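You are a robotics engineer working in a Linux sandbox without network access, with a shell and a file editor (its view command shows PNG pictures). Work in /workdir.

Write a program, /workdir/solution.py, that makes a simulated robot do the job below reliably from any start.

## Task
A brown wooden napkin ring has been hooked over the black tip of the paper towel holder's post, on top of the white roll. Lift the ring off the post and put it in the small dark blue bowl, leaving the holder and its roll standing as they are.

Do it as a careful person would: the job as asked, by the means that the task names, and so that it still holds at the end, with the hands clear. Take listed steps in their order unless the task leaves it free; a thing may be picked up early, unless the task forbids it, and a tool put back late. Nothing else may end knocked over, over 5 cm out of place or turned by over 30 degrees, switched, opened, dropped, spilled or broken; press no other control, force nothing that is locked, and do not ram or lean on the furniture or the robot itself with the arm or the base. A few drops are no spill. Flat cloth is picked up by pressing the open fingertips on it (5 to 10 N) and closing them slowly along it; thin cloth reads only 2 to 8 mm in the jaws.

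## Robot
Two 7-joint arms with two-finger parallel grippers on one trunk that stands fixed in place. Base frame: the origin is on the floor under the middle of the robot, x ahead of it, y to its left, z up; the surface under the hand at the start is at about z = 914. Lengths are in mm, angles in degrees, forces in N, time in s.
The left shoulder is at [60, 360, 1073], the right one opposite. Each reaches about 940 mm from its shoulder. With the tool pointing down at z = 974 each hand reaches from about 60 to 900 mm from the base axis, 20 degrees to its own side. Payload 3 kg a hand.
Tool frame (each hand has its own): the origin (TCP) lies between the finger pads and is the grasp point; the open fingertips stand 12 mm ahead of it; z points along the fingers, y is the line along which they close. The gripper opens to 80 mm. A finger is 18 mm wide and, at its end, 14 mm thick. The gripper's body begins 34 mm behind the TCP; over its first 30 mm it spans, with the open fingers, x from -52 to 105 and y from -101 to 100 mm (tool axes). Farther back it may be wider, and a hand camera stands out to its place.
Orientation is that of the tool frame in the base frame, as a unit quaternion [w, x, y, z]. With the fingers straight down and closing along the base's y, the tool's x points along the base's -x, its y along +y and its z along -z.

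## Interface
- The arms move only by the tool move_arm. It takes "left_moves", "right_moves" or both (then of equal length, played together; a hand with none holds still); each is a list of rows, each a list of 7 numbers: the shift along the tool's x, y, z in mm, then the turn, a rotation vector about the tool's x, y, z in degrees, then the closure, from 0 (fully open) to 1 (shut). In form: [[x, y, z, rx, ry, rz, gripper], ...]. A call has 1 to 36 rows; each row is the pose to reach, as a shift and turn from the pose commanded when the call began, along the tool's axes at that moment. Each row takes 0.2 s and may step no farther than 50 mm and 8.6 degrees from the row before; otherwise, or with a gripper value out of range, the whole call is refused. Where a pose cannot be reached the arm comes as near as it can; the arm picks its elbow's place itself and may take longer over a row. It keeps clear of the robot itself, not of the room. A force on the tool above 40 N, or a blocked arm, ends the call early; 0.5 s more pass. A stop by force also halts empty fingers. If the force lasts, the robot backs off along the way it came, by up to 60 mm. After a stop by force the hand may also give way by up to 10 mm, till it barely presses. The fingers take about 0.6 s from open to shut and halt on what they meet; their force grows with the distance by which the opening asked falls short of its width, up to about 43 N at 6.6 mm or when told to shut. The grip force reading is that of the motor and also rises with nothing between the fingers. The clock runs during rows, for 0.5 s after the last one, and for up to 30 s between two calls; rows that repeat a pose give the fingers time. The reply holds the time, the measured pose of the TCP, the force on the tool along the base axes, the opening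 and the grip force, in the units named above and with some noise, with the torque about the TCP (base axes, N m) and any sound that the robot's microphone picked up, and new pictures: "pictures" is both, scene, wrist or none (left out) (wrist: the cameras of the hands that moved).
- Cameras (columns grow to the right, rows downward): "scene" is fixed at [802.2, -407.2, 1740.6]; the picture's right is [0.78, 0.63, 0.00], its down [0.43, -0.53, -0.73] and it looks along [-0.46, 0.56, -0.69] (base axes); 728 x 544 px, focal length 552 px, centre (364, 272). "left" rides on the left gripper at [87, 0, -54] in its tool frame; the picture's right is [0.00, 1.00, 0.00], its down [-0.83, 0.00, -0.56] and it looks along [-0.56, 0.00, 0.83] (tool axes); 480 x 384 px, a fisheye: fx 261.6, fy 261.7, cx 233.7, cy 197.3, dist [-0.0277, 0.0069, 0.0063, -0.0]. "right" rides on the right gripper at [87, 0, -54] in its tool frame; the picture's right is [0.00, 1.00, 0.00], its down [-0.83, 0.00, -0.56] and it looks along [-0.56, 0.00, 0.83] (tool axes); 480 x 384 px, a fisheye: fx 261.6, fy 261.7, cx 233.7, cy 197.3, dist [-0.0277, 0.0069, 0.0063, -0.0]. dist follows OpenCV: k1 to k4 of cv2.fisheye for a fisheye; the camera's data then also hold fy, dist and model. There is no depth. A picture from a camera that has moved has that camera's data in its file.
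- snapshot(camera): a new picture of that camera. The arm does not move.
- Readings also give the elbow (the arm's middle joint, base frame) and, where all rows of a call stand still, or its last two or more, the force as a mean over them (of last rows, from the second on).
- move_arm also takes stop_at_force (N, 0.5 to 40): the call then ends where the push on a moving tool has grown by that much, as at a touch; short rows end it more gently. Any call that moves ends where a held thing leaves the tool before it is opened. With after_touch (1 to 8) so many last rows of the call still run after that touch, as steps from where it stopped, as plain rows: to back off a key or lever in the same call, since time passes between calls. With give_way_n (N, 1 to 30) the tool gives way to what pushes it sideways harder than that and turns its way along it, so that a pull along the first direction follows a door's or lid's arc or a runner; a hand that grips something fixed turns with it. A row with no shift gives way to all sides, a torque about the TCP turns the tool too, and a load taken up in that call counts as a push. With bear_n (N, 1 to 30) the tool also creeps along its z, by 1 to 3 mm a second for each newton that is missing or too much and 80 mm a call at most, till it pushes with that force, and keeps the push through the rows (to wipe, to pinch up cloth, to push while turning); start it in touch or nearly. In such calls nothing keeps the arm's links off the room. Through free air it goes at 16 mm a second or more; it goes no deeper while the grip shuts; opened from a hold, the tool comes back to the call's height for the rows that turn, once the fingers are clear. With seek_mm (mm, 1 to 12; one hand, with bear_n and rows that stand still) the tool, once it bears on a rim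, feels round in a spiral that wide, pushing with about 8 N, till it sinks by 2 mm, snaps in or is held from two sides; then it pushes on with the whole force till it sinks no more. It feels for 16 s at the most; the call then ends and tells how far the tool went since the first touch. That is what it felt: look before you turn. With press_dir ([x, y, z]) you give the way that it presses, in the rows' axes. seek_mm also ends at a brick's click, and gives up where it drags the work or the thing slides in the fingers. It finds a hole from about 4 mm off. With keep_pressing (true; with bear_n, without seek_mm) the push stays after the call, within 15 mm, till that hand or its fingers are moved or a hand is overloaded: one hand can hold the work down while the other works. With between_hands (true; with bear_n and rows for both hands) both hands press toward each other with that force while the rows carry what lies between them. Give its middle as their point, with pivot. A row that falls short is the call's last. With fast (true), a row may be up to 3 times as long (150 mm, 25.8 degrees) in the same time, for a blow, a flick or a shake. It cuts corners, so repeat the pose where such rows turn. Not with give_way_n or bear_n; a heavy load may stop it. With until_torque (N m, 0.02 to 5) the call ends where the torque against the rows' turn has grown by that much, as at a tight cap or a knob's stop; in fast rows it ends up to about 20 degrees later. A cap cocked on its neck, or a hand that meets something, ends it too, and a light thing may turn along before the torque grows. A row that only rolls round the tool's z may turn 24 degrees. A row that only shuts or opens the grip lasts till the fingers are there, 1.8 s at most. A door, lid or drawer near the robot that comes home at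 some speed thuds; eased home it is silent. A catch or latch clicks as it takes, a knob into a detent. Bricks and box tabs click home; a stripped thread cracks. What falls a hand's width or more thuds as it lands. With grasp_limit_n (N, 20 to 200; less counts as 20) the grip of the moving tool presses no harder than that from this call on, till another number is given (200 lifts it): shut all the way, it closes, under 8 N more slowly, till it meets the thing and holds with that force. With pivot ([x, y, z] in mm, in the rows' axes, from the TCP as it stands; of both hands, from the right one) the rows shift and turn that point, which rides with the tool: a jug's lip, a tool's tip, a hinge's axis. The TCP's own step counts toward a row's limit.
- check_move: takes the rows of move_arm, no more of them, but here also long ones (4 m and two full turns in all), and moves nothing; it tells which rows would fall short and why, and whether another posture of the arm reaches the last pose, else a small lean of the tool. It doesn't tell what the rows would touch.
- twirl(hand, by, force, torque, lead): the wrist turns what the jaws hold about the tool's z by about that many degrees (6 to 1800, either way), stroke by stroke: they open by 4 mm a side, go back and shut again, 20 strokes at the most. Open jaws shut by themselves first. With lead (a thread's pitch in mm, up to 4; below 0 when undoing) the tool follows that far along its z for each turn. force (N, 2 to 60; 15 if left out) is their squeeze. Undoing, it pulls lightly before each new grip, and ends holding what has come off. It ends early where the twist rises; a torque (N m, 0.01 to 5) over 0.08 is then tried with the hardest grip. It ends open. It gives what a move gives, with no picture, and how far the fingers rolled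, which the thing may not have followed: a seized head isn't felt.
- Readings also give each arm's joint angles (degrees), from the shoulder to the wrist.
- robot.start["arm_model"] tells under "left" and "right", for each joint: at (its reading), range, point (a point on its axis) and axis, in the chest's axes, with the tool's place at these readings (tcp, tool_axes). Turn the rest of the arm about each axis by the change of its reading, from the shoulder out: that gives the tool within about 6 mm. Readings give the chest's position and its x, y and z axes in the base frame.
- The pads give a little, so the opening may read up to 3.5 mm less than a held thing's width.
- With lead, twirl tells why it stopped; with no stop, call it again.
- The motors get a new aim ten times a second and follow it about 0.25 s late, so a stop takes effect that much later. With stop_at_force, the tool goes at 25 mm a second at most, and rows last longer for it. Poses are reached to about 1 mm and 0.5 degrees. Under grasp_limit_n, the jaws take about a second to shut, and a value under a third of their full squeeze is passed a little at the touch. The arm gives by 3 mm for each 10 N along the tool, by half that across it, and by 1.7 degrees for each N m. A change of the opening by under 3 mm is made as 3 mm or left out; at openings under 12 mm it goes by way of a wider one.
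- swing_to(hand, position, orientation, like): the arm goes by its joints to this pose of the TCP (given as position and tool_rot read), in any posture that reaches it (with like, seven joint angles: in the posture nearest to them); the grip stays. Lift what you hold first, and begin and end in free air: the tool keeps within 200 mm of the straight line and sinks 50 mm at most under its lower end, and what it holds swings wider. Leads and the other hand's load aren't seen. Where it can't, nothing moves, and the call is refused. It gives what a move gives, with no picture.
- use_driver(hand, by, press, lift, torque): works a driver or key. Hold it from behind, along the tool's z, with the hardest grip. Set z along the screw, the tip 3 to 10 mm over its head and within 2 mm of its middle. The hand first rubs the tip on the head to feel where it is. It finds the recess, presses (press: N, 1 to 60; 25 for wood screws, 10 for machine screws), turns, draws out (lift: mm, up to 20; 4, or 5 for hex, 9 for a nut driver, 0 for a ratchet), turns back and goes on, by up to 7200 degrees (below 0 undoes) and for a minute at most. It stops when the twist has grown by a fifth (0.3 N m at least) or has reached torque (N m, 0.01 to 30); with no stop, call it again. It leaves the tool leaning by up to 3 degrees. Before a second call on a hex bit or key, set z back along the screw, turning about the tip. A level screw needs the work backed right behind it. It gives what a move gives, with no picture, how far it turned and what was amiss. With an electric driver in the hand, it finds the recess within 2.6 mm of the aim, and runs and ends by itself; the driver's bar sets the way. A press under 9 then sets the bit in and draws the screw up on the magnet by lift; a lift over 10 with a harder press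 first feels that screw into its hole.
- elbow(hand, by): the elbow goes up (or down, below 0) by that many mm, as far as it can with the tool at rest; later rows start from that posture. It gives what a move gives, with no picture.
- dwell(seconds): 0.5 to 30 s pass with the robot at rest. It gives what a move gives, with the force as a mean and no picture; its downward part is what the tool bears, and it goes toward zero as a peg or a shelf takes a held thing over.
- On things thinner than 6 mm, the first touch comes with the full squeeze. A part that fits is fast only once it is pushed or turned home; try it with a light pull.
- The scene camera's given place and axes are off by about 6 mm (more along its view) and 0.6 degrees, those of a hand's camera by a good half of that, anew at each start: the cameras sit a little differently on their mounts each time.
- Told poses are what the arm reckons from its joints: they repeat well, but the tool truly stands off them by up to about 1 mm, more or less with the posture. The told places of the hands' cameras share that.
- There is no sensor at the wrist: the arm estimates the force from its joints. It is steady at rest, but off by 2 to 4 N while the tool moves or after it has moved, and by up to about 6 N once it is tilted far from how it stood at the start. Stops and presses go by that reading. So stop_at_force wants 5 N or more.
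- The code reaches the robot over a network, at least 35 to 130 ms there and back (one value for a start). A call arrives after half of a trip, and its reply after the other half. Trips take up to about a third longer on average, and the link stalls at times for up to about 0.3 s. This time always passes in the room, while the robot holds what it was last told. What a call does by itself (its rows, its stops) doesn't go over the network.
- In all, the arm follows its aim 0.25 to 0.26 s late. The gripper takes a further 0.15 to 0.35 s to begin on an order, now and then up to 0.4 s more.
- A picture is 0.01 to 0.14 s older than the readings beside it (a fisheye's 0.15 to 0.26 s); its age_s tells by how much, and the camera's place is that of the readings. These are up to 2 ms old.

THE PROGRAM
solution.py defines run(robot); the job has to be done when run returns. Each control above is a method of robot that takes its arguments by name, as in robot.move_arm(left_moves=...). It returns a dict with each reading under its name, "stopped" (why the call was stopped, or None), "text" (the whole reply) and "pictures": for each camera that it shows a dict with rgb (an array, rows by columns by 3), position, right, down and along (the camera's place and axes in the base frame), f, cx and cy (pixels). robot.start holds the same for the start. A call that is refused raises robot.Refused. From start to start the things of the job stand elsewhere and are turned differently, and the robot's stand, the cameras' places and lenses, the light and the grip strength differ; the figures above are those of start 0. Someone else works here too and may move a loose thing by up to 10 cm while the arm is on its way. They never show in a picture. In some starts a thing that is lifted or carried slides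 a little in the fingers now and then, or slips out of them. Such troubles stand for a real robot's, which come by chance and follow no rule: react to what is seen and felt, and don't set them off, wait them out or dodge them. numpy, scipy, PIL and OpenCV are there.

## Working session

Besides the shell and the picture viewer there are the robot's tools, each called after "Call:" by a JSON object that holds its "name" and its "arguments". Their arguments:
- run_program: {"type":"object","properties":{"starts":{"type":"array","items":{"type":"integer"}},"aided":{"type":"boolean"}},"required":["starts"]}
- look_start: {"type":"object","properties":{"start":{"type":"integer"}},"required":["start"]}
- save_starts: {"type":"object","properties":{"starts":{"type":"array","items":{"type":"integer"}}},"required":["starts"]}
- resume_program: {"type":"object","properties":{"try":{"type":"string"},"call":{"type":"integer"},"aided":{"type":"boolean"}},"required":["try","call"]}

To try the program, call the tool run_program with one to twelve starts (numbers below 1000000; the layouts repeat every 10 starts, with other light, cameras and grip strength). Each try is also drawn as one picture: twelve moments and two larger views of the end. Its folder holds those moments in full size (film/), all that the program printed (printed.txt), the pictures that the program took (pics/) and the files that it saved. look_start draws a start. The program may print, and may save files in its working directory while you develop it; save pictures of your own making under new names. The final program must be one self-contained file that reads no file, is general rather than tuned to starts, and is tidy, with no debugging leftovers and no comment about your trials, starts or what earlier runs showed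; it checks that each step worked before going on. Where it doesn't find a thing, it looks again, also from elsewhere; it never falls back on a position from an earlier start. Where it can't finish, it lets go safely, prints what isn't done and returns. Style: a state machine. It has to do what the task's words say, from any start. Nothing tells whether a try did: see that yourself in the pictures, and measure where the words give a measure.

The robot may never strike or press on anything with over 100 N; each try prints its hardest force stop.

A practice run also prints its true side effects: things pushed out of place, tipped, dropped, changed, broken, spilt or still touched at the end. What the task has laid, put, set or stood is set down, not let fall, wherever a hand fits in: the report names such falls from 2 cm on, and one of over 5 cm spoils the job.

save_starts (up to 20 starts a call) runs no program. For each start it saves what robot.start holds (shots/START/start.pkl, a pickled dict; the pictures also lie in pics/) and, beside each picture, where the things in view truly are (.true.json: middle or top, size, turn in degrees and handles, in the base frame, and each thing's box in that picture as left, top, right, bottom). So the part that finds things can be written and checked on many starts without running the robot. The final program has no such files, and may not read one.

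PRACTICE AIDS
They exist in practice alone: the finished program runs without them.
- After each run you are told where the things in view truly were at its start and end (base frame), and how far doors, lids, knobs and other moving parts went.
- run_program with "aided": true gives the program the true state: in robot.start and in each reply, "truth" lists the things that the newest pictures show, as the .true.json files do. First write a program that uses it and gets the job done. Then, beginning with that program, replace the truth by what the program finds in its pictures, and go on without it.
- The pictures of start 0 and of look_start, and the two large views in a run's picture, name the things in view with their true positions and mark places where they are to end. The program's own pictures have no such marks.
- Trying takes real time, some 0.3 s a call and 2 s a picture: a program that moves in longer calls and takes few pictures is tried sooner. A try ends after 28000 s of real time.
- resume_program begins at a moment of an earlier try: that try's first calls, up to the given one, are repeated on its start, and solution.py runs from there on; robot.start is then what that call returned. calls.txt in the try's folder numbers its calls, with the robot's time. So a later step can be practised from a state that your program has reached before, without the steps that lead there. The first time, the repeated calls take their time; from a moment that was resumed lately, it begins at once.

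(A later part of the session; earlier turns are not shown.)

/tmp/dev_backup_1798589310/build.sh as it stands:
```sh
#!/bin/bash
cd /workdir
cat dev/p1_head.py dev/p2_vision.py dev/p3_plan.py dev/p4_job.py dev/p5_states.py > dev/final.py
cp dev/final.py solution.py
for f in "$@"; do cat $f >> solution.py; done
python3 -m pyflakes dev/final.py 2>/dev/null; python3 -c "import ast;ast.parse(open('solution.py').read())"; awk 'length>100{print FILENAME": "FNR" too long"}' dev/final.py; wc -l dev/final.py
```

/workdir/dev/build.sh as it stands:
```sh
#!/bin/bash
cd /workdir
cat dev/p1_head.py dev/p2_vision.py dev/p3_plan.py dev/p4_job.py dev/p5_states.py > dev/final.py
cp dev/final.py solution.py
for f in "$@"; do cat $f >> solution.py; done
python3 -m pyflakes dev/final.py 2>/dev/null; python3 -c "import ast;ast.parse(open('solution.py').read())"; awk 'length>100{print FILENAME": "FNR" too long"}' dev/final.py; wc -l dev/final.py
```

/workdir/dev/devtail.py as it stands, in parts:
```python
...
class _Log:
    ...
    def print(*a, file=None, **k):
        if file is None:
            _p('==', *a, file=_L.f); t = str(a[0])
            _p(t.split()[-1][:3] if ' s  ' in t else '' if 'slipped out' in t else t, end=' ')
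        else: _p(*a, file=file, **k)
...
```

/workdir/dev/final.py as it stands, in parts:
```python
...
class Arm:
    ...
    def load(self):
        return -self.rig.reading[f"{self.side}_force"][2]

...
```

View /workdir/dev/a.png

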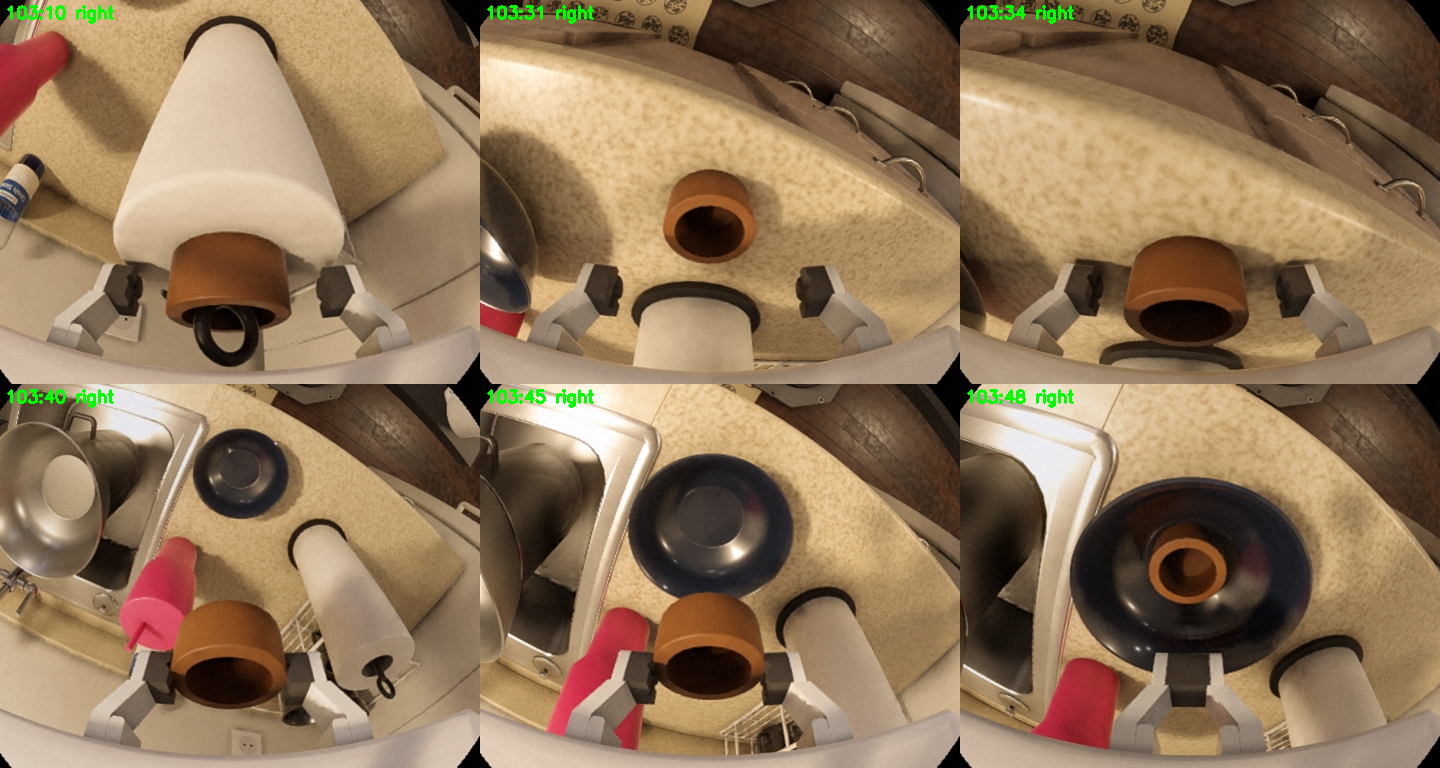

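```bash
cd /workdir; grep  "move_arm\|dwell\|==\|note_ring\|note_hold\|find_ring" runs/007_start109/trace.txt | grep -v "== .* s  \(survey\|choose\)" | cut -c1-150 | sed -n 20,75p; python3 - <<'E'
import pickle,glob
for d in sorted(glob.glob('runs/00[4-9]_*/log.pkl')):
    L=pickle.load(open(d,'rb')); out=[]; last=None
    for i,(n,kw,r) in enumerate(L):
        if n=='move_arm':
            side='left' if 'left_moves' in kw else 'right'
            shut=kw[side+'_moves'][-1][6]==1.0; w=r[side+'_width']
            if not shut: last=None; continue
            if last is None: out.append(f'| {w}')
            elif abs(w-last)>0.35: out.append(f'{i}:{w}@{r[side+"_position"][2]:.0f}')
            last=w
    print(d[5:-8],' '.join(out))
E
```

```text
      note_hold [ 0.6 -0.   7.7] [-21.4  -0.  -97.7]
==  20.0 s  lower
18 move_arm ('right', 7, None) 24.1 [556.0, -110.8, 1105.5] [-0.3, 0.5, 0.9] 0.0 None
==  24.1 s  withdraw
20 move_arm ('right', 2, None) 25.2 [556.1, -110.7, 1160.5] [-0.6, 0.2, -0.6] 0.0 None
21 move_arm ('right', 5, None) 26.8 [555.9, -111.1, 1283.4] [2.0, -0.7, 1.0] 0.0 None
22 move_arm ('right', 2, None) 28.4 [556.4, -110.8, 1283.2] [0.6, -0.7, 1.1] 80.0 None
      find_ring (array([ 546.9, -109.4,  927.4]), 0)
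      note_ring [ 546.9 -109.4  933. ] [  0.   0. 100.]
==  28.4 s  approach
26 move_arm ('right', 2, None) 33.8 [547.5, -109.6, 1283.3] [0.9, 0.7, -1.1] 80.0 None
      note_ring [ 546.5 -109.6  933. ] [  0.   0. 100.]
30 move_arm ('right', 9, 10.0) 46.0 [546.1, -109.9, 1047.1] [0.7, 0.4, -0.2] 80.0 None
      note_ring [ 544.7 -109.   936.3] [  0.   0. 100.]
32 move_arm ('right', 2, 10.0) 49.7 [544.5, -108.3, 997.1] [-0.1, -0.1, 0.8] 80.0 None
      note_ring [ 545.7 -107.8  933.8] [  0.   0. 100.]
==  49.7 s  enclose
34 move_arm ('right', 2, None) 53.0 [544.7, -108.7, 997.4] [-0.1, 0.0, 0.7] 62.0 None
35 move_arm ('right', 2, None) 54.0 [546.2, -108.5, 992.3] [-0.7, 2.5, -0.8] 62.0 None
36 move_arm ('right', 9, 6.0) 56.4 [545.8, -107.1, 948.2] [-0.4, 0.3, 1.3] 62.0 None
==  56.4 s  close
38 move_arm ('right', 2, None) 58.4 [545.7, -107.3, 947.8] [0.4, 0.6, 1.8] 46.4 None
==  58.4 s  lift
39 move_arm ('right', 11, 6.0) 61.2 [545.1, -108.2, 1002.2] [1.2, 1.4, -2.7] 46.4 None
==  61.2 s  carry
40 move_arm ('right', 2, None) 62.1 [545.4, -108.7, 1058.4] [1.6, 0.6, -1.1] 46.4 None
41 move_arm ('right', 9, None) 64.5 [545.7, -109.0, 1282.9] [-1.1, 1.1, 1.3] 46.4 None
42 move_arm ('right', 4, None) 65.9 [555.3, -111.0, 1282.6] [0.7, 1.1, 0.4] 45.8 None
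      note_hold [-1.8 -0.4 15.8] [   0.5    0.  -100. ]
==  65.9 s  lower
46 move_arm ('right', 7, None) 68.3 [553.4, -111.9, 1109.2] [-0.1, 1.4, 0.8] 45.8 None
      note_hold [-1.8  0.4 15.3] [   0.5    0.  -100. ]
48 move_arm ('right', 4, None) 69.8 [553.3, -111.0, 1018.0] [2.0, 0.8, 1.4] 45.8 None
      note_hold [-1.8 -0.2 16. ] [   0.5    0.  -100. ]
==  69.8 s  touch_down
50 move_arm ('right', 5, None) 71.5 [554.8, -110.3, 967.1] [1.7, -0.1, 0.2] 45.8 None
51 move_arm ('right', 16, 6.0) 75.0 [554.1, -110.6, 948.9] [1.0, 0.9, 0.3] 45.8 stopped in row 15 (right hand): the force on the tool changed by as mu
      note_hold [-1.3  0.3 16.2] [   0.5   -0.  -100. ]
==  75.0 s  release
53 move_arm ('right', 2, None) 76.3 [554.1, -110.6, 948.9] [1.0, 0.9, 0.1] 55.8 None
==  76.3 s  withdraw
54 move_arm ('right', 2, None) 77.2 [553.1, -110.6, 1003.8] [0.4, 0.6, -0.6] 55.8 None
55 move_arm ('right', 10, None) 79.8 [553.2, -110.3, 1283.2] [0.5, 1.8, 0.2] 55.8 None
56 move_arm ('right', 2, None) 81.2 [553.3, -110.3, 1283.1] [0.5, 1.5, 0.1] 79.8 None
      find_ring (array([ 555.4, -112.9,  929.4]), 0)
      note_ring [ 555.4 -112.9  933. ] [  0.   0. 100.]
==  81.2 s  finish
== Done: the ring lies in the bowl.
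004_start20 | 45.8
004_start21 | 47.0
004_start22 | 46.4
005_start23 | 47.3
005_start24 | 46.6
005_start25 | 46.6
005_start26 | 48.3
005_start27 | 47.2
005_start28 | 48.2
005_start29 | 47.7
005_start30 | 46.0
005_start31 | 47.2
005_start32 | 46.0
005_start33 | 47.3
005_start34 | 46.5
006_start100 | 46.4 18:0.0@1105
006_start101 | 47.5 14:0.0@1285 | 47.9 34:46.3@1283
006_start102 | 46.0 14:0.0@1283 | 48.8
006_start103 | 47.9 14:0.0@1283
006_start104 | 46.4 12:0.0@1271 | 46.4
006_start105 | 47.1 14:0.0@1283 | 46.7
006_start106 | 48.2 12:0.0@1270 | 48.2
006_start107 | 47.0 12:0.0@1270 | 46.8
006_start108 | 48.4 14:0.0@1283 | 47.1 32:1.9@1268 33:0.0@1283 | 46.8
006_start109 | 46.8 14:46.0@1282 18:0.0@1106
007_start100 | 46.4 18:0.0@1104 | 46.0 45:19.4@976 46:0.0@960 | 47.6 67:45.8@1001 68:36.0@1056 72:0.0@1103 | 46.0 99:23.6@997 100:0.0@957 | 46.0 145:45.6@1283 151:36.0@1025 153:6.4@1025 155:0.0@1080
007_start101 | 47.5 14:0.0@1283 | 48.2
007_start102 | 46.7 14:0.0@1282 | 6.0 | 47.6 56:47.1@1107 58:46.7@1017
007_start103 | 47.9 14:0.0@1283
007_start108 | 48.4 14:0.0@1283 | 0.0 | 0.0
007_start109 | 47.4 18:0.0@1106 | 46.4 42:45.8@1283
009_start102 | 47.1 14:0.0@1289 | 46.9
009_start103 | 47.6 14:0.0@1288 | 46.9 36:45.5@985 44:45.1@1107 46:37.1@1022 49:0.0@1077
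009_start110 | 46.4 14:0.0@1289
009_start111 | 47.7 19:0.0@1104
009_start112 | 47.2 14:0.0@1288
009_start113 | 46.8 18:0.0@1106
009_start114 | 46.5 18:0.0@1104
009_start115 | 47.2 18:0.0@1104
009_start116 | 48.4 18:0.0@1103
009_start117 | 47.3 14:0.0@1290
```

```bash
cd /workdir; dev/build.sh dev/devtail.py
```

```text
1024 dev/final.py
```

Call:
{"name": "run_program", "arguments": {"starts": [35,36,37,38,39,40,41,42,43,44,45,46]}}

```text
start 35: the program ran to its end; ended at 37 s after 32 calls; force stops 0; side effects: none; picture: runs/010_start35/film.png
truly, at the start (base frame, mm): napkin ring middle [560.0, 90.0, 1209.0], turned -90.0 degrees; dark blue bowl middle [654.0, -94.0, 942.0], turned 94.0 degrees; paper towel roll middle [560.0, 90.0, 1059.0], turned -90.0 degrees; pink straw cup lid middle [789.0, -140.0, 1135.0], turned -90.0 degrees; paper towel holder middle [560.0, 90.0, 1064.0], turned -90.0 degrees
truly, at the end (base frame, mm): napkin ring middle [652.0, -94.0, 933.0], turned -109.0 degrees; dark blue bowl middle [654.0, -94.0, 942.0], turned 94.0 degrees; pink straw cup lid middle [789.0, -140.0, 1135.0], turned -90.0 degrees; paper towel roll middle [560.0, 90.0, 1059.0], turned -90.0 degrees; pink straw cup middle [789.0, -140.0, 1009.0], turned -90.0 degrees; bottle of dish soap cap middle [940.0, -120.0, 1149.0], turned -90.0 degrees; bottle of dish soap middle [940.0, -120.0, 1028.0], turned -90.0 degrees; paper towel holder middle [560.0, 90.0, 1064.0], turned -90.0 degrees; steel mixing bowl middle [645.0, -396.0, 976.0], turned -90.0 degrees
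truly, parts that move: kitchen sink tap spout turns from 0 (shut) to 60 (open) degrees: 0 at the start, 0 to 0 on the way, 0 at the end; kitchen sink hot tap turns from 0 (shut) to 85 (open) degrees: 0 at the start, 0 to 0 on the way, 0 at the end
sur cho app enc clo lif car low tou rel wit sur fin Done: the ring lies in the bowl.

start 36: the program ran to its end; ended at 37 s after 31 calls; force stops 0; side effects: none; picture: runs/010_start36/film.png
truly, at the start (base frame, mm): napkin ring middle [610.0, 40.0, 1209.0], turned -90.0 degrees; dark blue bowl middle [521.0, -122.0, 942.0], turned -101.0 degrees
truly, at the end (base frame, mm): napkin ring middle [515.0, -126.0, 933.0], turned -97.0 degrees; dark blue bowl middle [521.0, -122.0, 942.0], turned -101.0 degrees; paper towel roll middle [610.0, 40.0, 1059.0], turned -90.0 degrees; pink straw cup lid middle [808.0, -190.0, 1135.0], turned -90.0 degrees; paper towel holder middle [610.0, 40.0, 1064.0], turned -90.0 degrees; pink straw cup middle [808.0, -190.0, 1009.0], turned -90.0 degrees
truly, parts that move: cutlery top drawer slides from 0 (shut) to 380 (open) mm: 0 at the start, 0 to 0 on the way, 0 at the end
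sur cho app enc clo lif car low tou rel wit sur fin Done: the ring lies in the bowl.

start 37: the program ran to its end; ended at 34 s after 31 calls; force stops 0; side effects: none; picture: runs/010_start37/film.png
truly, at the start (base frame, mm): napkin ring middle [560.0, 90.0, 1209.0], turned -90.0 degrees; dark blue bowl middle [513.0, -84.0, 942.0], turned -51.0 degrees
truly, at the end (base frame, mm): napkin ring middle [508.0, -86.0, 933.0], turned -101.0 degrees; dark blue bowl middle [513.0, -84.0, 942.0], turned -51.0 degrees; pink straw cup lid middle [734.0, -140.0, 1135.0], turned -90.0 degrees; paper towel roll middle [560.0, 90.0, 1059.0], turned -90.0 degrees; pink straw cup middle [734.0, -140.0, 1009.0], turned -90.0 degrees; paper towel holder middle [560.0, 90.0, 1064.0], turned -90.0 degrees
truly, parts that move: cutlery top drawer slides from 0 (shut) to 380 (open) mm: 0 at the start, 0 to 0 on the way, 0 at the end
sur cho app enc clo lif car low tou rel wit sur fin Done: the ring lies in the bowl.

start 38: the program ran to its end; ended at 35 s after 31 calls; force stops 0; side effects: none; picture: runs/010_start38/film.png
truly, at the start (base frame, mm): napkin ring middle [610.0, 40.0, 1209.0], turned -90.0 degrees; dark blue bowl middle [515.0, -118.0, 942.0], turned -90.0 degrees; paper towel roll middle [610.0, 40.0, 1059.0], turned -90.0 degrees
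truly, at the end (base frame, mm): napkin ring middle [509.0, -119.0, 933.0], turned -102.0 degrees; dark blue bowl middle [515.0, -118.0, 942.0], turned -90.0 degrees; pink straw cup lid middle [680.0, -148.0, 1135.0], turned -90.0 degrees; paper towel roll middle [610.0, 40.0, 1059.0], turned -90.0 degrees; pink straw cup middle [680.0, -148.0, 1009.0], turned -90.0 degrees; paper towel holder middle [610.0, 40.0, 1064.0], turned -90.0 degrees
truly, parts that move: cutlery top drawer slides from 0 (shut) to 380 (open) mm: 0 at the start, 0 to 0 on the way, 0 at the end
sur cho app enc clo lif car low tou rel wit sur fin Done: the ring lies in the bowl.

start 39: the program ran to its end; ended at 65 s after 50 calls; force stops 0; side effects: none; picture: runs/010_start39/film.png
truly, at the start (base frame, mm): napkin ring middle [610.0, 90.0, 1209.0], turned -90.0 degrees; dark blue bowl middle [557.0, -109.0, 942.0], turned -178.0 degrees; pink straw cup lid middle [806.0, -140.0, 1135.0], turned -90.0 degrees; paper towel roll middle [610.0, 90.0, 1059.0], turned -90.0 degrees
truly, at the end (base frame, mm): napkin ring middle [552.0, -103.0, 933.0], turned -106.0 degrees; dark blue bowl middle [557.0, -109.0, 942.0], turned -178.0 degrees; paper towel roll middle [610.0, 90.0, 1059.0], turned -90.0 degrees; pink straw cup lid middle [806.0, -140.0, 1135.0], turned -90.0 degrees; pink straw cup middle [806.0, -140.0, 1009.0], turned -90.0 degrees; paper towel holder middle [610.0, 90.0, 1064.0], turned -90.0 degrees
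sur cho app enc clo lif avo wit sur cho app enc clo lif car low tou rel wit sur fin Done: the ring lies in the bowl.

start 40: the program ran to its end; ended at 36 s after 31 calls; force stops 0; side effects: none; picture: runs/010_start40/film.png
truly, at the start (base frame, mm): napkin ring middle [560.0, 140.0, 1209.0], turned -90.0 degrees; dark blue bowl middle [447.0, -58.0, 942.0], turned -53.0 degrees
truly, at the end (base frame, mm): napkin ring middle [440.0, -59.0, 933.0], turned -106.0 degrees; dark blue bowl middle [447.0, -58.0, 942.0], turned -53.0 degrees; pink straw cup lid middle [668.0, -90.0, 1135.0], turned -90.0 degrees; paper towel roll middle [560.0, 140.0, 1059.0], turned -90.0 degrees; pink straw cup middle [668.0, -90.0, 1009.0], turned -90.0 degrees; paper towel holder middle [560.0, 140.0, 1064.0], turned -90.0 degrees
sur cho app enc clo lif car low tou rel wit sur fin Done: the ring lies in the bowl.

start 41: the program ran to its end; ended at 39 s after 31 calls; force stops 0; side effects: none; picture: runs/010_start41/film.png
truly, at the start (base frame, mm): napkin ring middle [610.0, 90.0, 1209.0], turned -90.0 degrees; dark blue bowl middle [669.0, -105.0, 942.0], turned -24.0 degrees; paper towel roll middle [610.0, 90.0, 1059.0], turned -90.0 degrees
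truly, at the end (base frame, mm): napkin ring middle [664.0, -108.0, 933.0], turned -108.0 degrees; dark blue bowl middle [669.0, -105.0, 942.0], turned -24.0 degrees; pink straw cup lid middle [868.0, -140.0, 1135.0], turned -90.0 degrees; paper towel roll middle [610.0, 90.0, 1059.0], turned -90.0 degrees; pink straw cup middle [868.0, -140.0, 1009.0], turned -90.0 degrees; bottle of dish soap cap middle [990.0, -120.0, 1149.0], turned -90.0 degrees; paper towel holder middle [610.0, 90.0, 1064.0], turned -90.0 degrees; bottle of dish soap middle [990.0, -120.0, 1028.0], turned -90.0 degrees; steel mixing bowl middle [695.0, -397.0, 976.0], turned -90.0 degrees
truly, parts that move: kitchen sink hot tap turns from 0 (shut) to 85 (open) degrees: 0 at the start, 0 to 0 on the way, 0 at the end; cutlery top drawer slides from 0 (shut) to 380 (open) mm: 0 at the start, 0 to 0 on the way, 0 at the end
sur cho app enc clo lif car low tou rel wit sur fin Done: the ring lies in the bowl.

start 42: the program ran to its end; ended at 36 s after 31 calls; force stops 0; side effects: none; picture: runs/010_start42/film.png
truly, at the start (base frame, mm): napkin ring middle [610.0, 140.0, 1209.0], turned -90.0 degrees; dark blue bowl middle [483.0, -58.0, 942.0], turned 91.0 degrees; paper towel roll middle [610.0, 140.0, 1059.0], turned -90.0 degrees
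truly, at the end (base frame, mm): napkin ring middle [478.0, -60.0, 933.0], turned -96.0 degrees; dark blue bowl middle [483.0, -58.0, 942.0], turned 91.0 degrees; pink straw cup lid middle [735.0, -90.0, 1135.0], turned -90.0 degrees; paper towel roll middle [610.0, 140.0, 1059.0], turned -90.0 degrees; pink straw cup middle [735.0, -90.0, 1009.0], turned -90.0 degrees; paper towel holder middle [610.0, 140.0, 1064.0], turned -90.0 degrees
sur cho app enc clo lif car low tou rel wit sur fin Done: the ring lies in the bowl.

start 43: the program ran to its end; ended at 38 s after 31 calls; force stops 0; side effects: none; picture: runs/010_start43/film.png
truly, at the start (base frame, mm): napkin ring middle [610.0, 90.0, 1209.0], turned -90.0 degrees; dark blue bowl middle [548.0, -107.0, 942.0], turned 53.0 degrees; paper towel roll middle [610.0, 90.0, 1059.0], turned -90.0 degrees
truly, at the end (base frame, mm): napkin ring middle [543.0, -110.0, 933.0], turned -103.0 degrees; dark blue bowl middle [548.0, -107.0, 942.0], turned 53.0 degrees; pink straw cup lid middle [738.0, -140.0, 1135.0], turned -90.0 degrees; paper towel roll middle [610.0, 90.0, 1059.0], turned -90.0 degrees; pink straw cup middle [738.0, -140.0, 1009.0], turned -90.0 degrees; paper towel holder middle [610.0, 90.0, 1064.0], turned -90.0 degrees
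sur cho app enc clo lif car low tou rel wit sur fin Done: the ring lies in the bowl.

start 44: the program ran to its end; ended at 34 s after 31 calls; force stops 0; side effects: none; picture: runs/010_start44/film.png
truly, at the start (base frame, mm): napkin ring middle [560.0, 140.0, 1209.0], turned -90.0 degrees; dark blue bowl middle [527.0, -37.0, 942.0], turned 60.0 degrees; pink straw cup lid middle [704.0, -90.0, 1135.0], turned -90.0 degrees; paper towel roll middle [560.0, 140.0, 1059.0], turned -90.0 degrees; pink straw cup middle [704.0, -90.0, 1009.0], turned -90.0 degrees
truly, at the end (base frame, mm): napkin ring middle [520.0, -38.0, 933.0], turned -111.0 degrees; dark blue bowl middle [527.0, -37.0, 942.0], turned 60.0 degrees; pink straw cup lid middle [704.0, -90.0, 1135.0], turned -90.0 degrees; paper towel roll middle [560.0, 140.0, 1059.0], turned -90.0 degrees; pink straw cup middle [704.0, -90.0, 1009.0], turned -90.0 degrees; paper towel holder middle [560.0, 140.0, 1064.0], turned -90.0 degrees; bottle of dish soap cap middle [940.0, -70.0, 1149.0], turned -90.0 degrees
truly, parts that move: cutlery top drawer slides from 0 (shut) to 380 (open) mm: 0 at the start, 0 to 0 on the way, 0 at the end
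sur cho app enc clo lif car low tou rel wit sur fin Done: the ring lies in the bowl.

start 45: the program ran to its end; ended at 36 s after 31 calls; force stops 0; side effects: none; picture: runs/010_start45/film.png
truly, at the start (base frame, mm): napkin ring middle [560.0, 90.0, 1209.0], turned -90.0 degrees; dark blue bowl middle [654.0, -94.0, 942.0], turned 94.0 degrees; paper towel roll middle [560.0, 90.0, 1059.0], turned -90.0 degrees
truly, at the end (base frame, mm): napkin ring middle [654.0, -94.0, 933.0], turned -127.0 degrees; dark blue bowl middle [654.0, -94.0, 942.0], turned 94.0 degrees; pink straw cup lid middle [789.0, -140.0, 1135.0], turned -90.0 degrees; paper towel roll middle [560.0, 90.0, 1059.0], turned -90.0 degrees; pink straw cup middle [789.0, -140.0, 1009.0], turned -90.0 degrees; bottle of dish soap cap middle [940.0, -120.0, 1149.0], turned -90.0 degrees; bottle of dish soap middle [940.0, -120.0, 1028.0], turned -90.0 degrees; paper towel holder middle [560.0, 90.0, 1064.0], turned -90.0 degrees; steel mixing bowl middle [645.0, -397.0, 976.0], turned -90.0 degrees
truly, parts that move: kitchen sink hot tap turns from 0 (shut) to 85 (open) degrees: 0 at the start, 0 to 0 on the way, 0 at the end
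sur cho app enc clo lif car low tou rel wit sur fin Done: the ring lies in the bowl.

start 46: the program ran to its end; ended at 49 s after 44 calls; force stops 0; side effects: none; picture: runs/010_start46/film.png
truly, at the start (base frame, mm): napkin ring middle [610.0, 40.0, 1209.0], turned -90.0 degrees; dark blue bowl middle [521.0, -122.0, 942.0], turned -101.0 degrees
truly, at the end (base frame, mm): napkin ring middle [517.0, -124.0, 933.0], turned -99.0 degrees; dark blue bowl middle [521.0, -122.0, 942.0], turned -101.0 degrees; paper towel roll middle [610.0, 40.0, 1059.0], turned -90.0 degrees; pink straw cup lid middle [808.0, -190.0, 1135.0], turned -90.0 degrees; paper towel holder middle [610.0, 40.0, 1064.0], turned -90.0 degrees; pink straw cup middle [808.0, -190.0, 1009.0], turned -90.0 degrees
truly, parts that move: cutlery top drawer slides from 0 (shut) to 380 (open) mm: 0 at the start, 0 to 0 on the way, 0 at the end
sur cho app enc clo lif car low tou car low tou rel wit sur fin Done: the ring lies in the bowl.
```

```bash
cd /workdir; grep  "move_arm\|dwell\|==\|note_ring\|note_hold\|plan_grasp" runs/010_start39/trace.txt | cut -c1-175 | sed -n 8,48p; echo; grep  "move_arm\|dwell\|==\|note_hold\|plan_rel\|fit_rim\|snapshot right" runs/010_start46/trace.txt | cut -c1-175 | sed -n 22,75p
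```

```text
2 move_arm ('right', 12, None) 5.8 [612.9, 90.4, 1313.6] [2.7, -0.5, 0.4] 80.0 None
      note_ring [ 612.9   92.1 1209.5] [  0.   0. 100.]
      plan_grasp ('plan', array([ 612.9,   92.1, 1213.7]), array([-140.7,   12.5,  180. ]), 'up', array([ 0.2,  0.1, -1. ]), 80, np.float64(5.0), 1213)
6 move_arm ('right', 2, None) 7.5 [612.4, 91.9, 1263.2] [2.2, 0.3, 1.4] 80.0 None
      note_ring [ 612.4   92.2 1209.5] [  0.   0. 100.]
      plan_grasp ('plan', array([ 612.4,   92.2, 1213.7]), array([-140.7,   12.5, -180. ]), 'up', array([ 0.2,  0.1, -1. ]), 80, np.float64(5.0), 1213)
==   7.5 s  enclose
8 move_arm ('right', 1, None) 8.6 [612.5, 91.6, 1259.4] [1.9, 1.3, 2.0] 80.0 None
9 move_arm ('right', 10, 6.0) 11.2 [612.5, 93.2, 1212.7] [1.5, 1.0, 2.7] 80.0 None
==  11.2 s  close
11 move_arm ('right', 2, None) 13.3 [612.5, 93.1, 1212.9] [1.5, 0.9, 2.6] 47.6 None
==  13.3 s  lift
12 move_arm ('right', 12, 6.0) 16.3 [612.2, 92.3, 1269.0] [2.2, 1.4, -2.5] 47.6 None
13 move_arm ('right', 28, 6.0) 22.5 [612.9, 92.1, 1214.1] [0.6, -0.4, 2.5] 47.6 None
==  22.5 s  avoid
14 move_arm ('right', 2, None) 23.9 [612.9, 92.1, 1214.0] [0.7, -0.5, 2.7] 79.8 None
==  23.9 s  withdraw
15 move_arm ('right', 2, None) 24.9 [612.6, 91.4, 1267.9] [1.9, -0.2, 1.1] 79.8 None
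16 move_arm ('right', 1, None) 25.8 [612.3, 92.1, 1289.9] [2.3, 1.7, 2.3] 79.8 None
==  25.8 s  survey
      note_ring [ 611.6   90.7 1209.5] [  0.   0. 100.]
==  25.8 s  choose
      plan_grasp ('plan', array([ 611.6,   90.7, 1212. ]), array([154.,   0., 180.]), 'up', array([ 0., -0., -1.]), 80, np.float64(0.0), 1211)
      plan_grasp ('plan', array([ 611.6,   90.7, 1213.9]), array([-170.7,   15. , -180. ]), 'up', array([ 0.3,  0. , -1. ]), 80, np.float64(7.5), 1214)
20 move_arm ('right', 18, None) 31.5 [250.3, -180.2, 1470.9] [2.3, 2.2, 0.2] 79.8 None
==  31.5 s  approach
21 move_arm ('left', 15, None) 35.2 [611.1, 88.8, 1312.5] [-0.2, 0.7, -0.5] 80.0 None
      note_ring [ 612.3   88.7 1209.5] [  0.   0. 100.]
      plan_grasp ('plan', array([ 612.3,   88.7, 1212. ]), array([ 153.8,    0. , -180. ]), 'up', array([ 0., -0., -1.]), 80, np.float64(0.0), 1211)
25 move_arm ('left', 2, None) 36.7 [611.9, 88.2, 1262.0] [-1.6, 0.8, -0.2] 80.0 None
      note_ring [ 611.6   88.8 1209.5] [  0.   0. 100.]
      plan_grasp ('plan', array([ 611.6,   88.8, 1212. ]), array([153.8,   0. , 180. ]), 'up', array([ 0., -0., -1.]), 80, np.float64(0.0), 1211)
==  36.7 s  enclose
27 move_arm ('left', 1, None) 37.6 [611.8, 89.5, 1256.7] [-0.8, 1.2, 0.7] 80.0 None
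28 move_arm ('left', 9, 6.0) 40.0 [611.8, 88.3, 1211.6] [-0.6, 0.9, -0.8] 80.0 None
==  40.0 s  close
30 move_arm ('left', 2, None) 42.2 [611.8, 88.5, 1211.6] [-0.5, 1.1, -0.7] 49.0 None
==  42.2 s  lift
31 move_arm ('left', 12, 6.0) 45.1 [612.2, 92.7, 1267.1] [0.0, 0.6, -1.8] 49.0 None
==  45.1 s  carry
32 move_arm ('left', 1, None) 46.4 [612.5, 92.2, 1288.7] [0.1, 0.5, -1.9] 49.0 None

      plan_release ('plan', array([ 515.8, -123.8,  943.5]), array([-152.6,    0. , -180. ]), 'up', array([ 0.,  0., -1.]), 56, np.float64(7.9), 944)
13 move_arm ('right', 1, None) 17.4 [611.3, 41.2, 1289.8] [-1.0, 0.5, 0.1] 48.2 None
14 move_arm ('right', 7, None) 19.4 [515.9, -123.7, 1288.2] [0.6, 0.4, 1.5] 48.2 None
15 snapshot right None None None None None
      fit_rim [ 518.3 -121.8]
      note_hold [ 1.9 -0.2  2.3] [ -8.9  -0.  -99.6]
==  19.4 s  lower
      plan_release ('plan', array([ 519.9, -120.7,  943.8]), array([-152.5,    0. , -180. ]), 'up', array([ 0.,  0., -1.]), 56, np.float64(9.8), 944)
18 move_arm ('right', 7, None) 22.1 [520.2, -120.6, 1103.7] [-0.7, -0.2, 0.8] 48.2 None
19 snapshot right None None None None None
      fit_rim [ 520.5 -121.3]
      note_hold [ 0.7 -0.4  4.4] [ -8.9   0.  -99.6]
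      plan_release ('plan', array([ 520.9, -120.6,  943.7]), array([-152.6,    0. , -180. ]), 'up', array([ 0.,  0., -1.]), 56, np.float64(6.5), 944)
20 move_arm ('right', 4, None) 23.6 [521.1, -120.3, 1013.8] [-1.2, -0.5, 2.1] 48.2 None
21 snapshot right None None None None None
      fit_rim [ 520.  -121.4]
      note_hold [ 1.7 -0.1  4.4] [ -8.9   0.  -99.6]
      plan_release ('plan', array([ 521.5, -120.5,  943.7]), array([-152.6,    0. ,  180. ]), 'up', array([ 0.,  0., -1.]), 56, np.float64(6.4), 944)
==  23.6 s  touch_down
22 move_arm ('right', 5, None) 25.3 [521.7, -120.9, 962.2] [-0.3, 0.6, 1.2] 48.2 None
23 move_arm ('right', 13, 6.0) 28.5 [521.8, -120.8, 943.8] [-0.8, 0.0, 1.3] 48.2 None
24 snapshot right None None None None None
      note_hold [-1.7 -1.3  6.3] [ -8.9   0.  -99.6]
      fit_rim None
==  28.5 s  carry
      plan_release ('plan', array([ 517.9, -121.1,  944.5]), array([-152.6,    0. ,  180. ]), 'up', array([ 0.,  0., -1.]), 56, np.float64(4.8), 945)
25 move_arm ('right', 2, None) 29.5 [521.7, -121.0, 999.2] [0.9, 0.4, -1.1] 48.2 None
26 move_arm ('right', 11, None) 32.2 [521.4, -120.5, 1288.2] [-0.4, 0.2, -1.1] 48.2 None
27 move_arm ('right', 1, None) 33.0 [518.1, -120.9, 1289.2] [0.6, 0.3, 0.0] 48.2 None
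28 snapshot right None None None None None
      fit_rim [ 519.5 -121.5]
      note_hold [2.4 0.1 2.8] [ -8.9   0.  -99.6]
==  33.0 s  lower
      plan_release ('plan', array([ 521.8, -120.5,  943.8]), array([-152.6,    0. , -180. ]), 'up', array([ 0.,  0., -1.]), 56, np.float64(9.0), 944)
31 move_arm ('right', 7, None) 35.5 [521.8, -120.6, 1103.5] [0.5, 1.4, 1.7] 48.2 None
32 snapshot right None None None None None
      fit_rim [ 520.2 -121.1]
      note_hold [ 0.9 -0.2  4.5] [ -8.9   0.  -99.6]
      plan_release ('plan', array([ 520.9, -120.6,  943.6]), array([-152.6,    0. , -180. ]), 'up', array([ 0.,  0., -1.]), 56, np.float64(6.1), 944)
33 move_arm ('right', 4, None) 37.0 [520.6, -121.2, 1013.0] [0.3, 0.6, 1.1] 48.2 None
34 snapshot right None None None None None
      fit_rim [ 519.7 -121.6]
      note_hold [1.7 0.  4. ] [ -8.9   0.  -99.6]
      plan_release ('plan', array([ 521.2, -120.8,  943.6]), array([-152.6,    0. , -180. ]), 'up', array([ 0.,  0., -1.]), 56, np.float64(6.8), 944)
==  37.0 s  touch_down
35 move_arm ('right', 5, None) 38.8 [521.8, -120.2, 962.8] [-0.8, -0.7, 0.5] 48.2 None
36 move_arm ('right', 13, 6.0) 41.9 [521.1, -121.4, 943.1] [-0.8, 1.0, 0.8] 48.2 None
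37 snapshot right None None None None None
      note_hold [-1.5 -1.3  6.1] [ -8.9   0.  -99.6]
      fit_rim [ 526.2 -118.8]
==  41.9 s  release
38 move_arm ('right', 2, None) 43.3 [521.2, -121.4, 943.1] [-1.7, 0.3, 1.8] 57.2 None
==  43.3 s  withdraw
39 move_arm ('right', 2, None) 44.2 [521.3, -121.5, 998.1] [-0.5, -0.5, 0.1] 57.2 None
```

```bash
cd /workdir; for d in runs/010_*; do echo -n "${d:9} "; grep -A1 "s  close" $d/trace.txt | grep move_arm | head -1 | awk -F'[][]' '{printf "%s F%s | ", $2, $4}';  grep -A1 "s  lift" $d/trace.txt | grep move_arm | head -1 | awk -F'[][]' '{printf "F%s | ", $4}'; grep note_hold $d/trace.txt | awk -F'[][]' '{printf "[%s] ", $2}'; grep -B4 "s  release" $d/trace.txt | grep move_arm | awk -F'[][]' '{printf "%s F%s %s", $2, $4, substr($5,1,15)}'; echo; done | cut -c1-260
```

```text
start35 560.7, 91.8, 1212.4 F-0.8, 0.0, 1.2 | F-0.4, 0.9, -0.1 | [ 0.7 -0.7  3.6] [-1.4 -0.8  5.8] [ 0.2 -0.5  4.5] [-1.3 -1.   5.6] 653.9, -92.9, 944.1 F-0.3, 0.1, 0.6  46.9 None
start36 608.9, 40.1, 1212.0 F0.0, 0.0, 0.7 | F0.1, -0.6, -1.1 | [-2.6 -0.5  4.9] [-2.2 -0.7  5.5] [-2.3 -0.3  5.7] [-5.  -1.3  7.3] 517.0, -122.6, 944.5 F-0.1, 0.3, 2.7  48.4 None
start37 558.7, 89.2, 1212.8 F-2.2, 0.0, 2.3 | F-0.5, 0.5, 0.6 | [-2.5  0.   4.7] [-2.9  0.1  5.3] [-3.5  0.   5.9] [-5.1 -0.5  7.5] 509.4, -85.5, 943.8 F-2.2, -0.8, 2.4  47.0 None
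start38 610.1, 39.8, 1212.9 F0.7, 0.7, 0.6 | F1.1, -0.1, -1.7 | [-0.7 -0.7  4.9] [-1.5 -0.7  6.5] [-1.6 -0.9  6.7] [-6.2 -2.5  9.5] 510.8, -118.9, 944.1 F0.1, 1.2, -0.5  48.3 None
start39 612.5, 93.1, 1212.9 F1.5, 0.9, 2.6 | F2.2, 1.4, -2.5 | [-2.3  0.8  5.9] [-2.3  0.8  5.9] [-3.3  0.   7.4] [-15.    0.1  11.7] 555.1, -106.4, 944.1 F0.2, 1.0, -0.7  49.0 None
start40 560.8, 140.7, 1214.1 F1.1, 1.6, -1.3 | F0.2, 1.4, -1.5 | [ 3.1 -0.6  2.5] [ 1.6 -0.3  4.8] [ 1.6 -0.9  5.6] [ 0.3 -1.4  6.7] 446.1, -56.8, 943.6 F0.4, 1.0, -0.4  46.6 None
start41 612.3, 91.8, 1213.0 F-0.1, -0.1, 0.8 | F0.9, 0.0, -1.9 | [ 3.9 -0.2  3.6] [ 1.6 -0.2  4.9] [ 2.3 -0.5  5.2] [ 1.6 -0.6  5.3] 670.2, -104.3, 943.9 F-0.2, 0.3, 0.8  47.5 None
start42 609.2, 141.6, 1214.2 F0.4, -0.2, -0.3 | F0.0, -0.3, -1.8 | [ 0.8 -0.9  6.3] [ 0.7 -0.6  7.2] [ 0.6 -0.6  6.9] [-1.5 -1.2  8.6] 480.7, -57.7, 945.1 F-0.4, -0.1, 3.5  47.0 None
start43 611.7, 90.3, 1214.2 F0.8, 0.0, 0.3 | F0.9, 2.3, -1.1 | [ 1.4 -0.8  5.1] [ 1.5 -0.8  5.8] [ 1.8 -0.9  6. ] [-2.3 -2.   8. ] 548.4, -106.8, 944.2 F0.0, -0.3, -0.1  47.5 None
start44 561.9, 140.7, 1213.5 F1.3, -3.2, 2.5 | F0.0, -1.4, 2.3 | [ 2.4 -0.7  3.9] [ 0.9 -0.8  5.6] [ 0.5 -0.6  5.8] [-0.2 -0.9  6.8] 527.3, -36.3, 943.8 F0.9, 0.6, 0.2  46.6 None
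start45 560.4, 91.4, 1213.1 F1.1, 0.3, 1.5 | F1.4, 0.4, 1.5 | [1.7 0.2 3.2] [ 0.2 -0.1  4.8] [ 2.6 -0.1  4.3] [ 2.6 -0.1  4.3] 657.4, -93.7, 944.0 F0.2, 0.4, 2.2  46.9 None
start46 612.2, 42.0, 1212.8 F-0.3, 1.3, 2.1 | F1.0, 0.8, -1.0 | [ 1.9 -0.2  2.3] [ 0.7 -0.4  4.4] [ 1.7 -0.1  4.4] [-1.7 -1.3  6.3] [2.4 0.1 2.8] [ 0.9 -0.2  4.5] [1.7 0.  4. ] [-1.5 -1.3  6.1] 521.1, -121.4, 943.1 F-0.8, 1.0, 0.8  48.2 None
```

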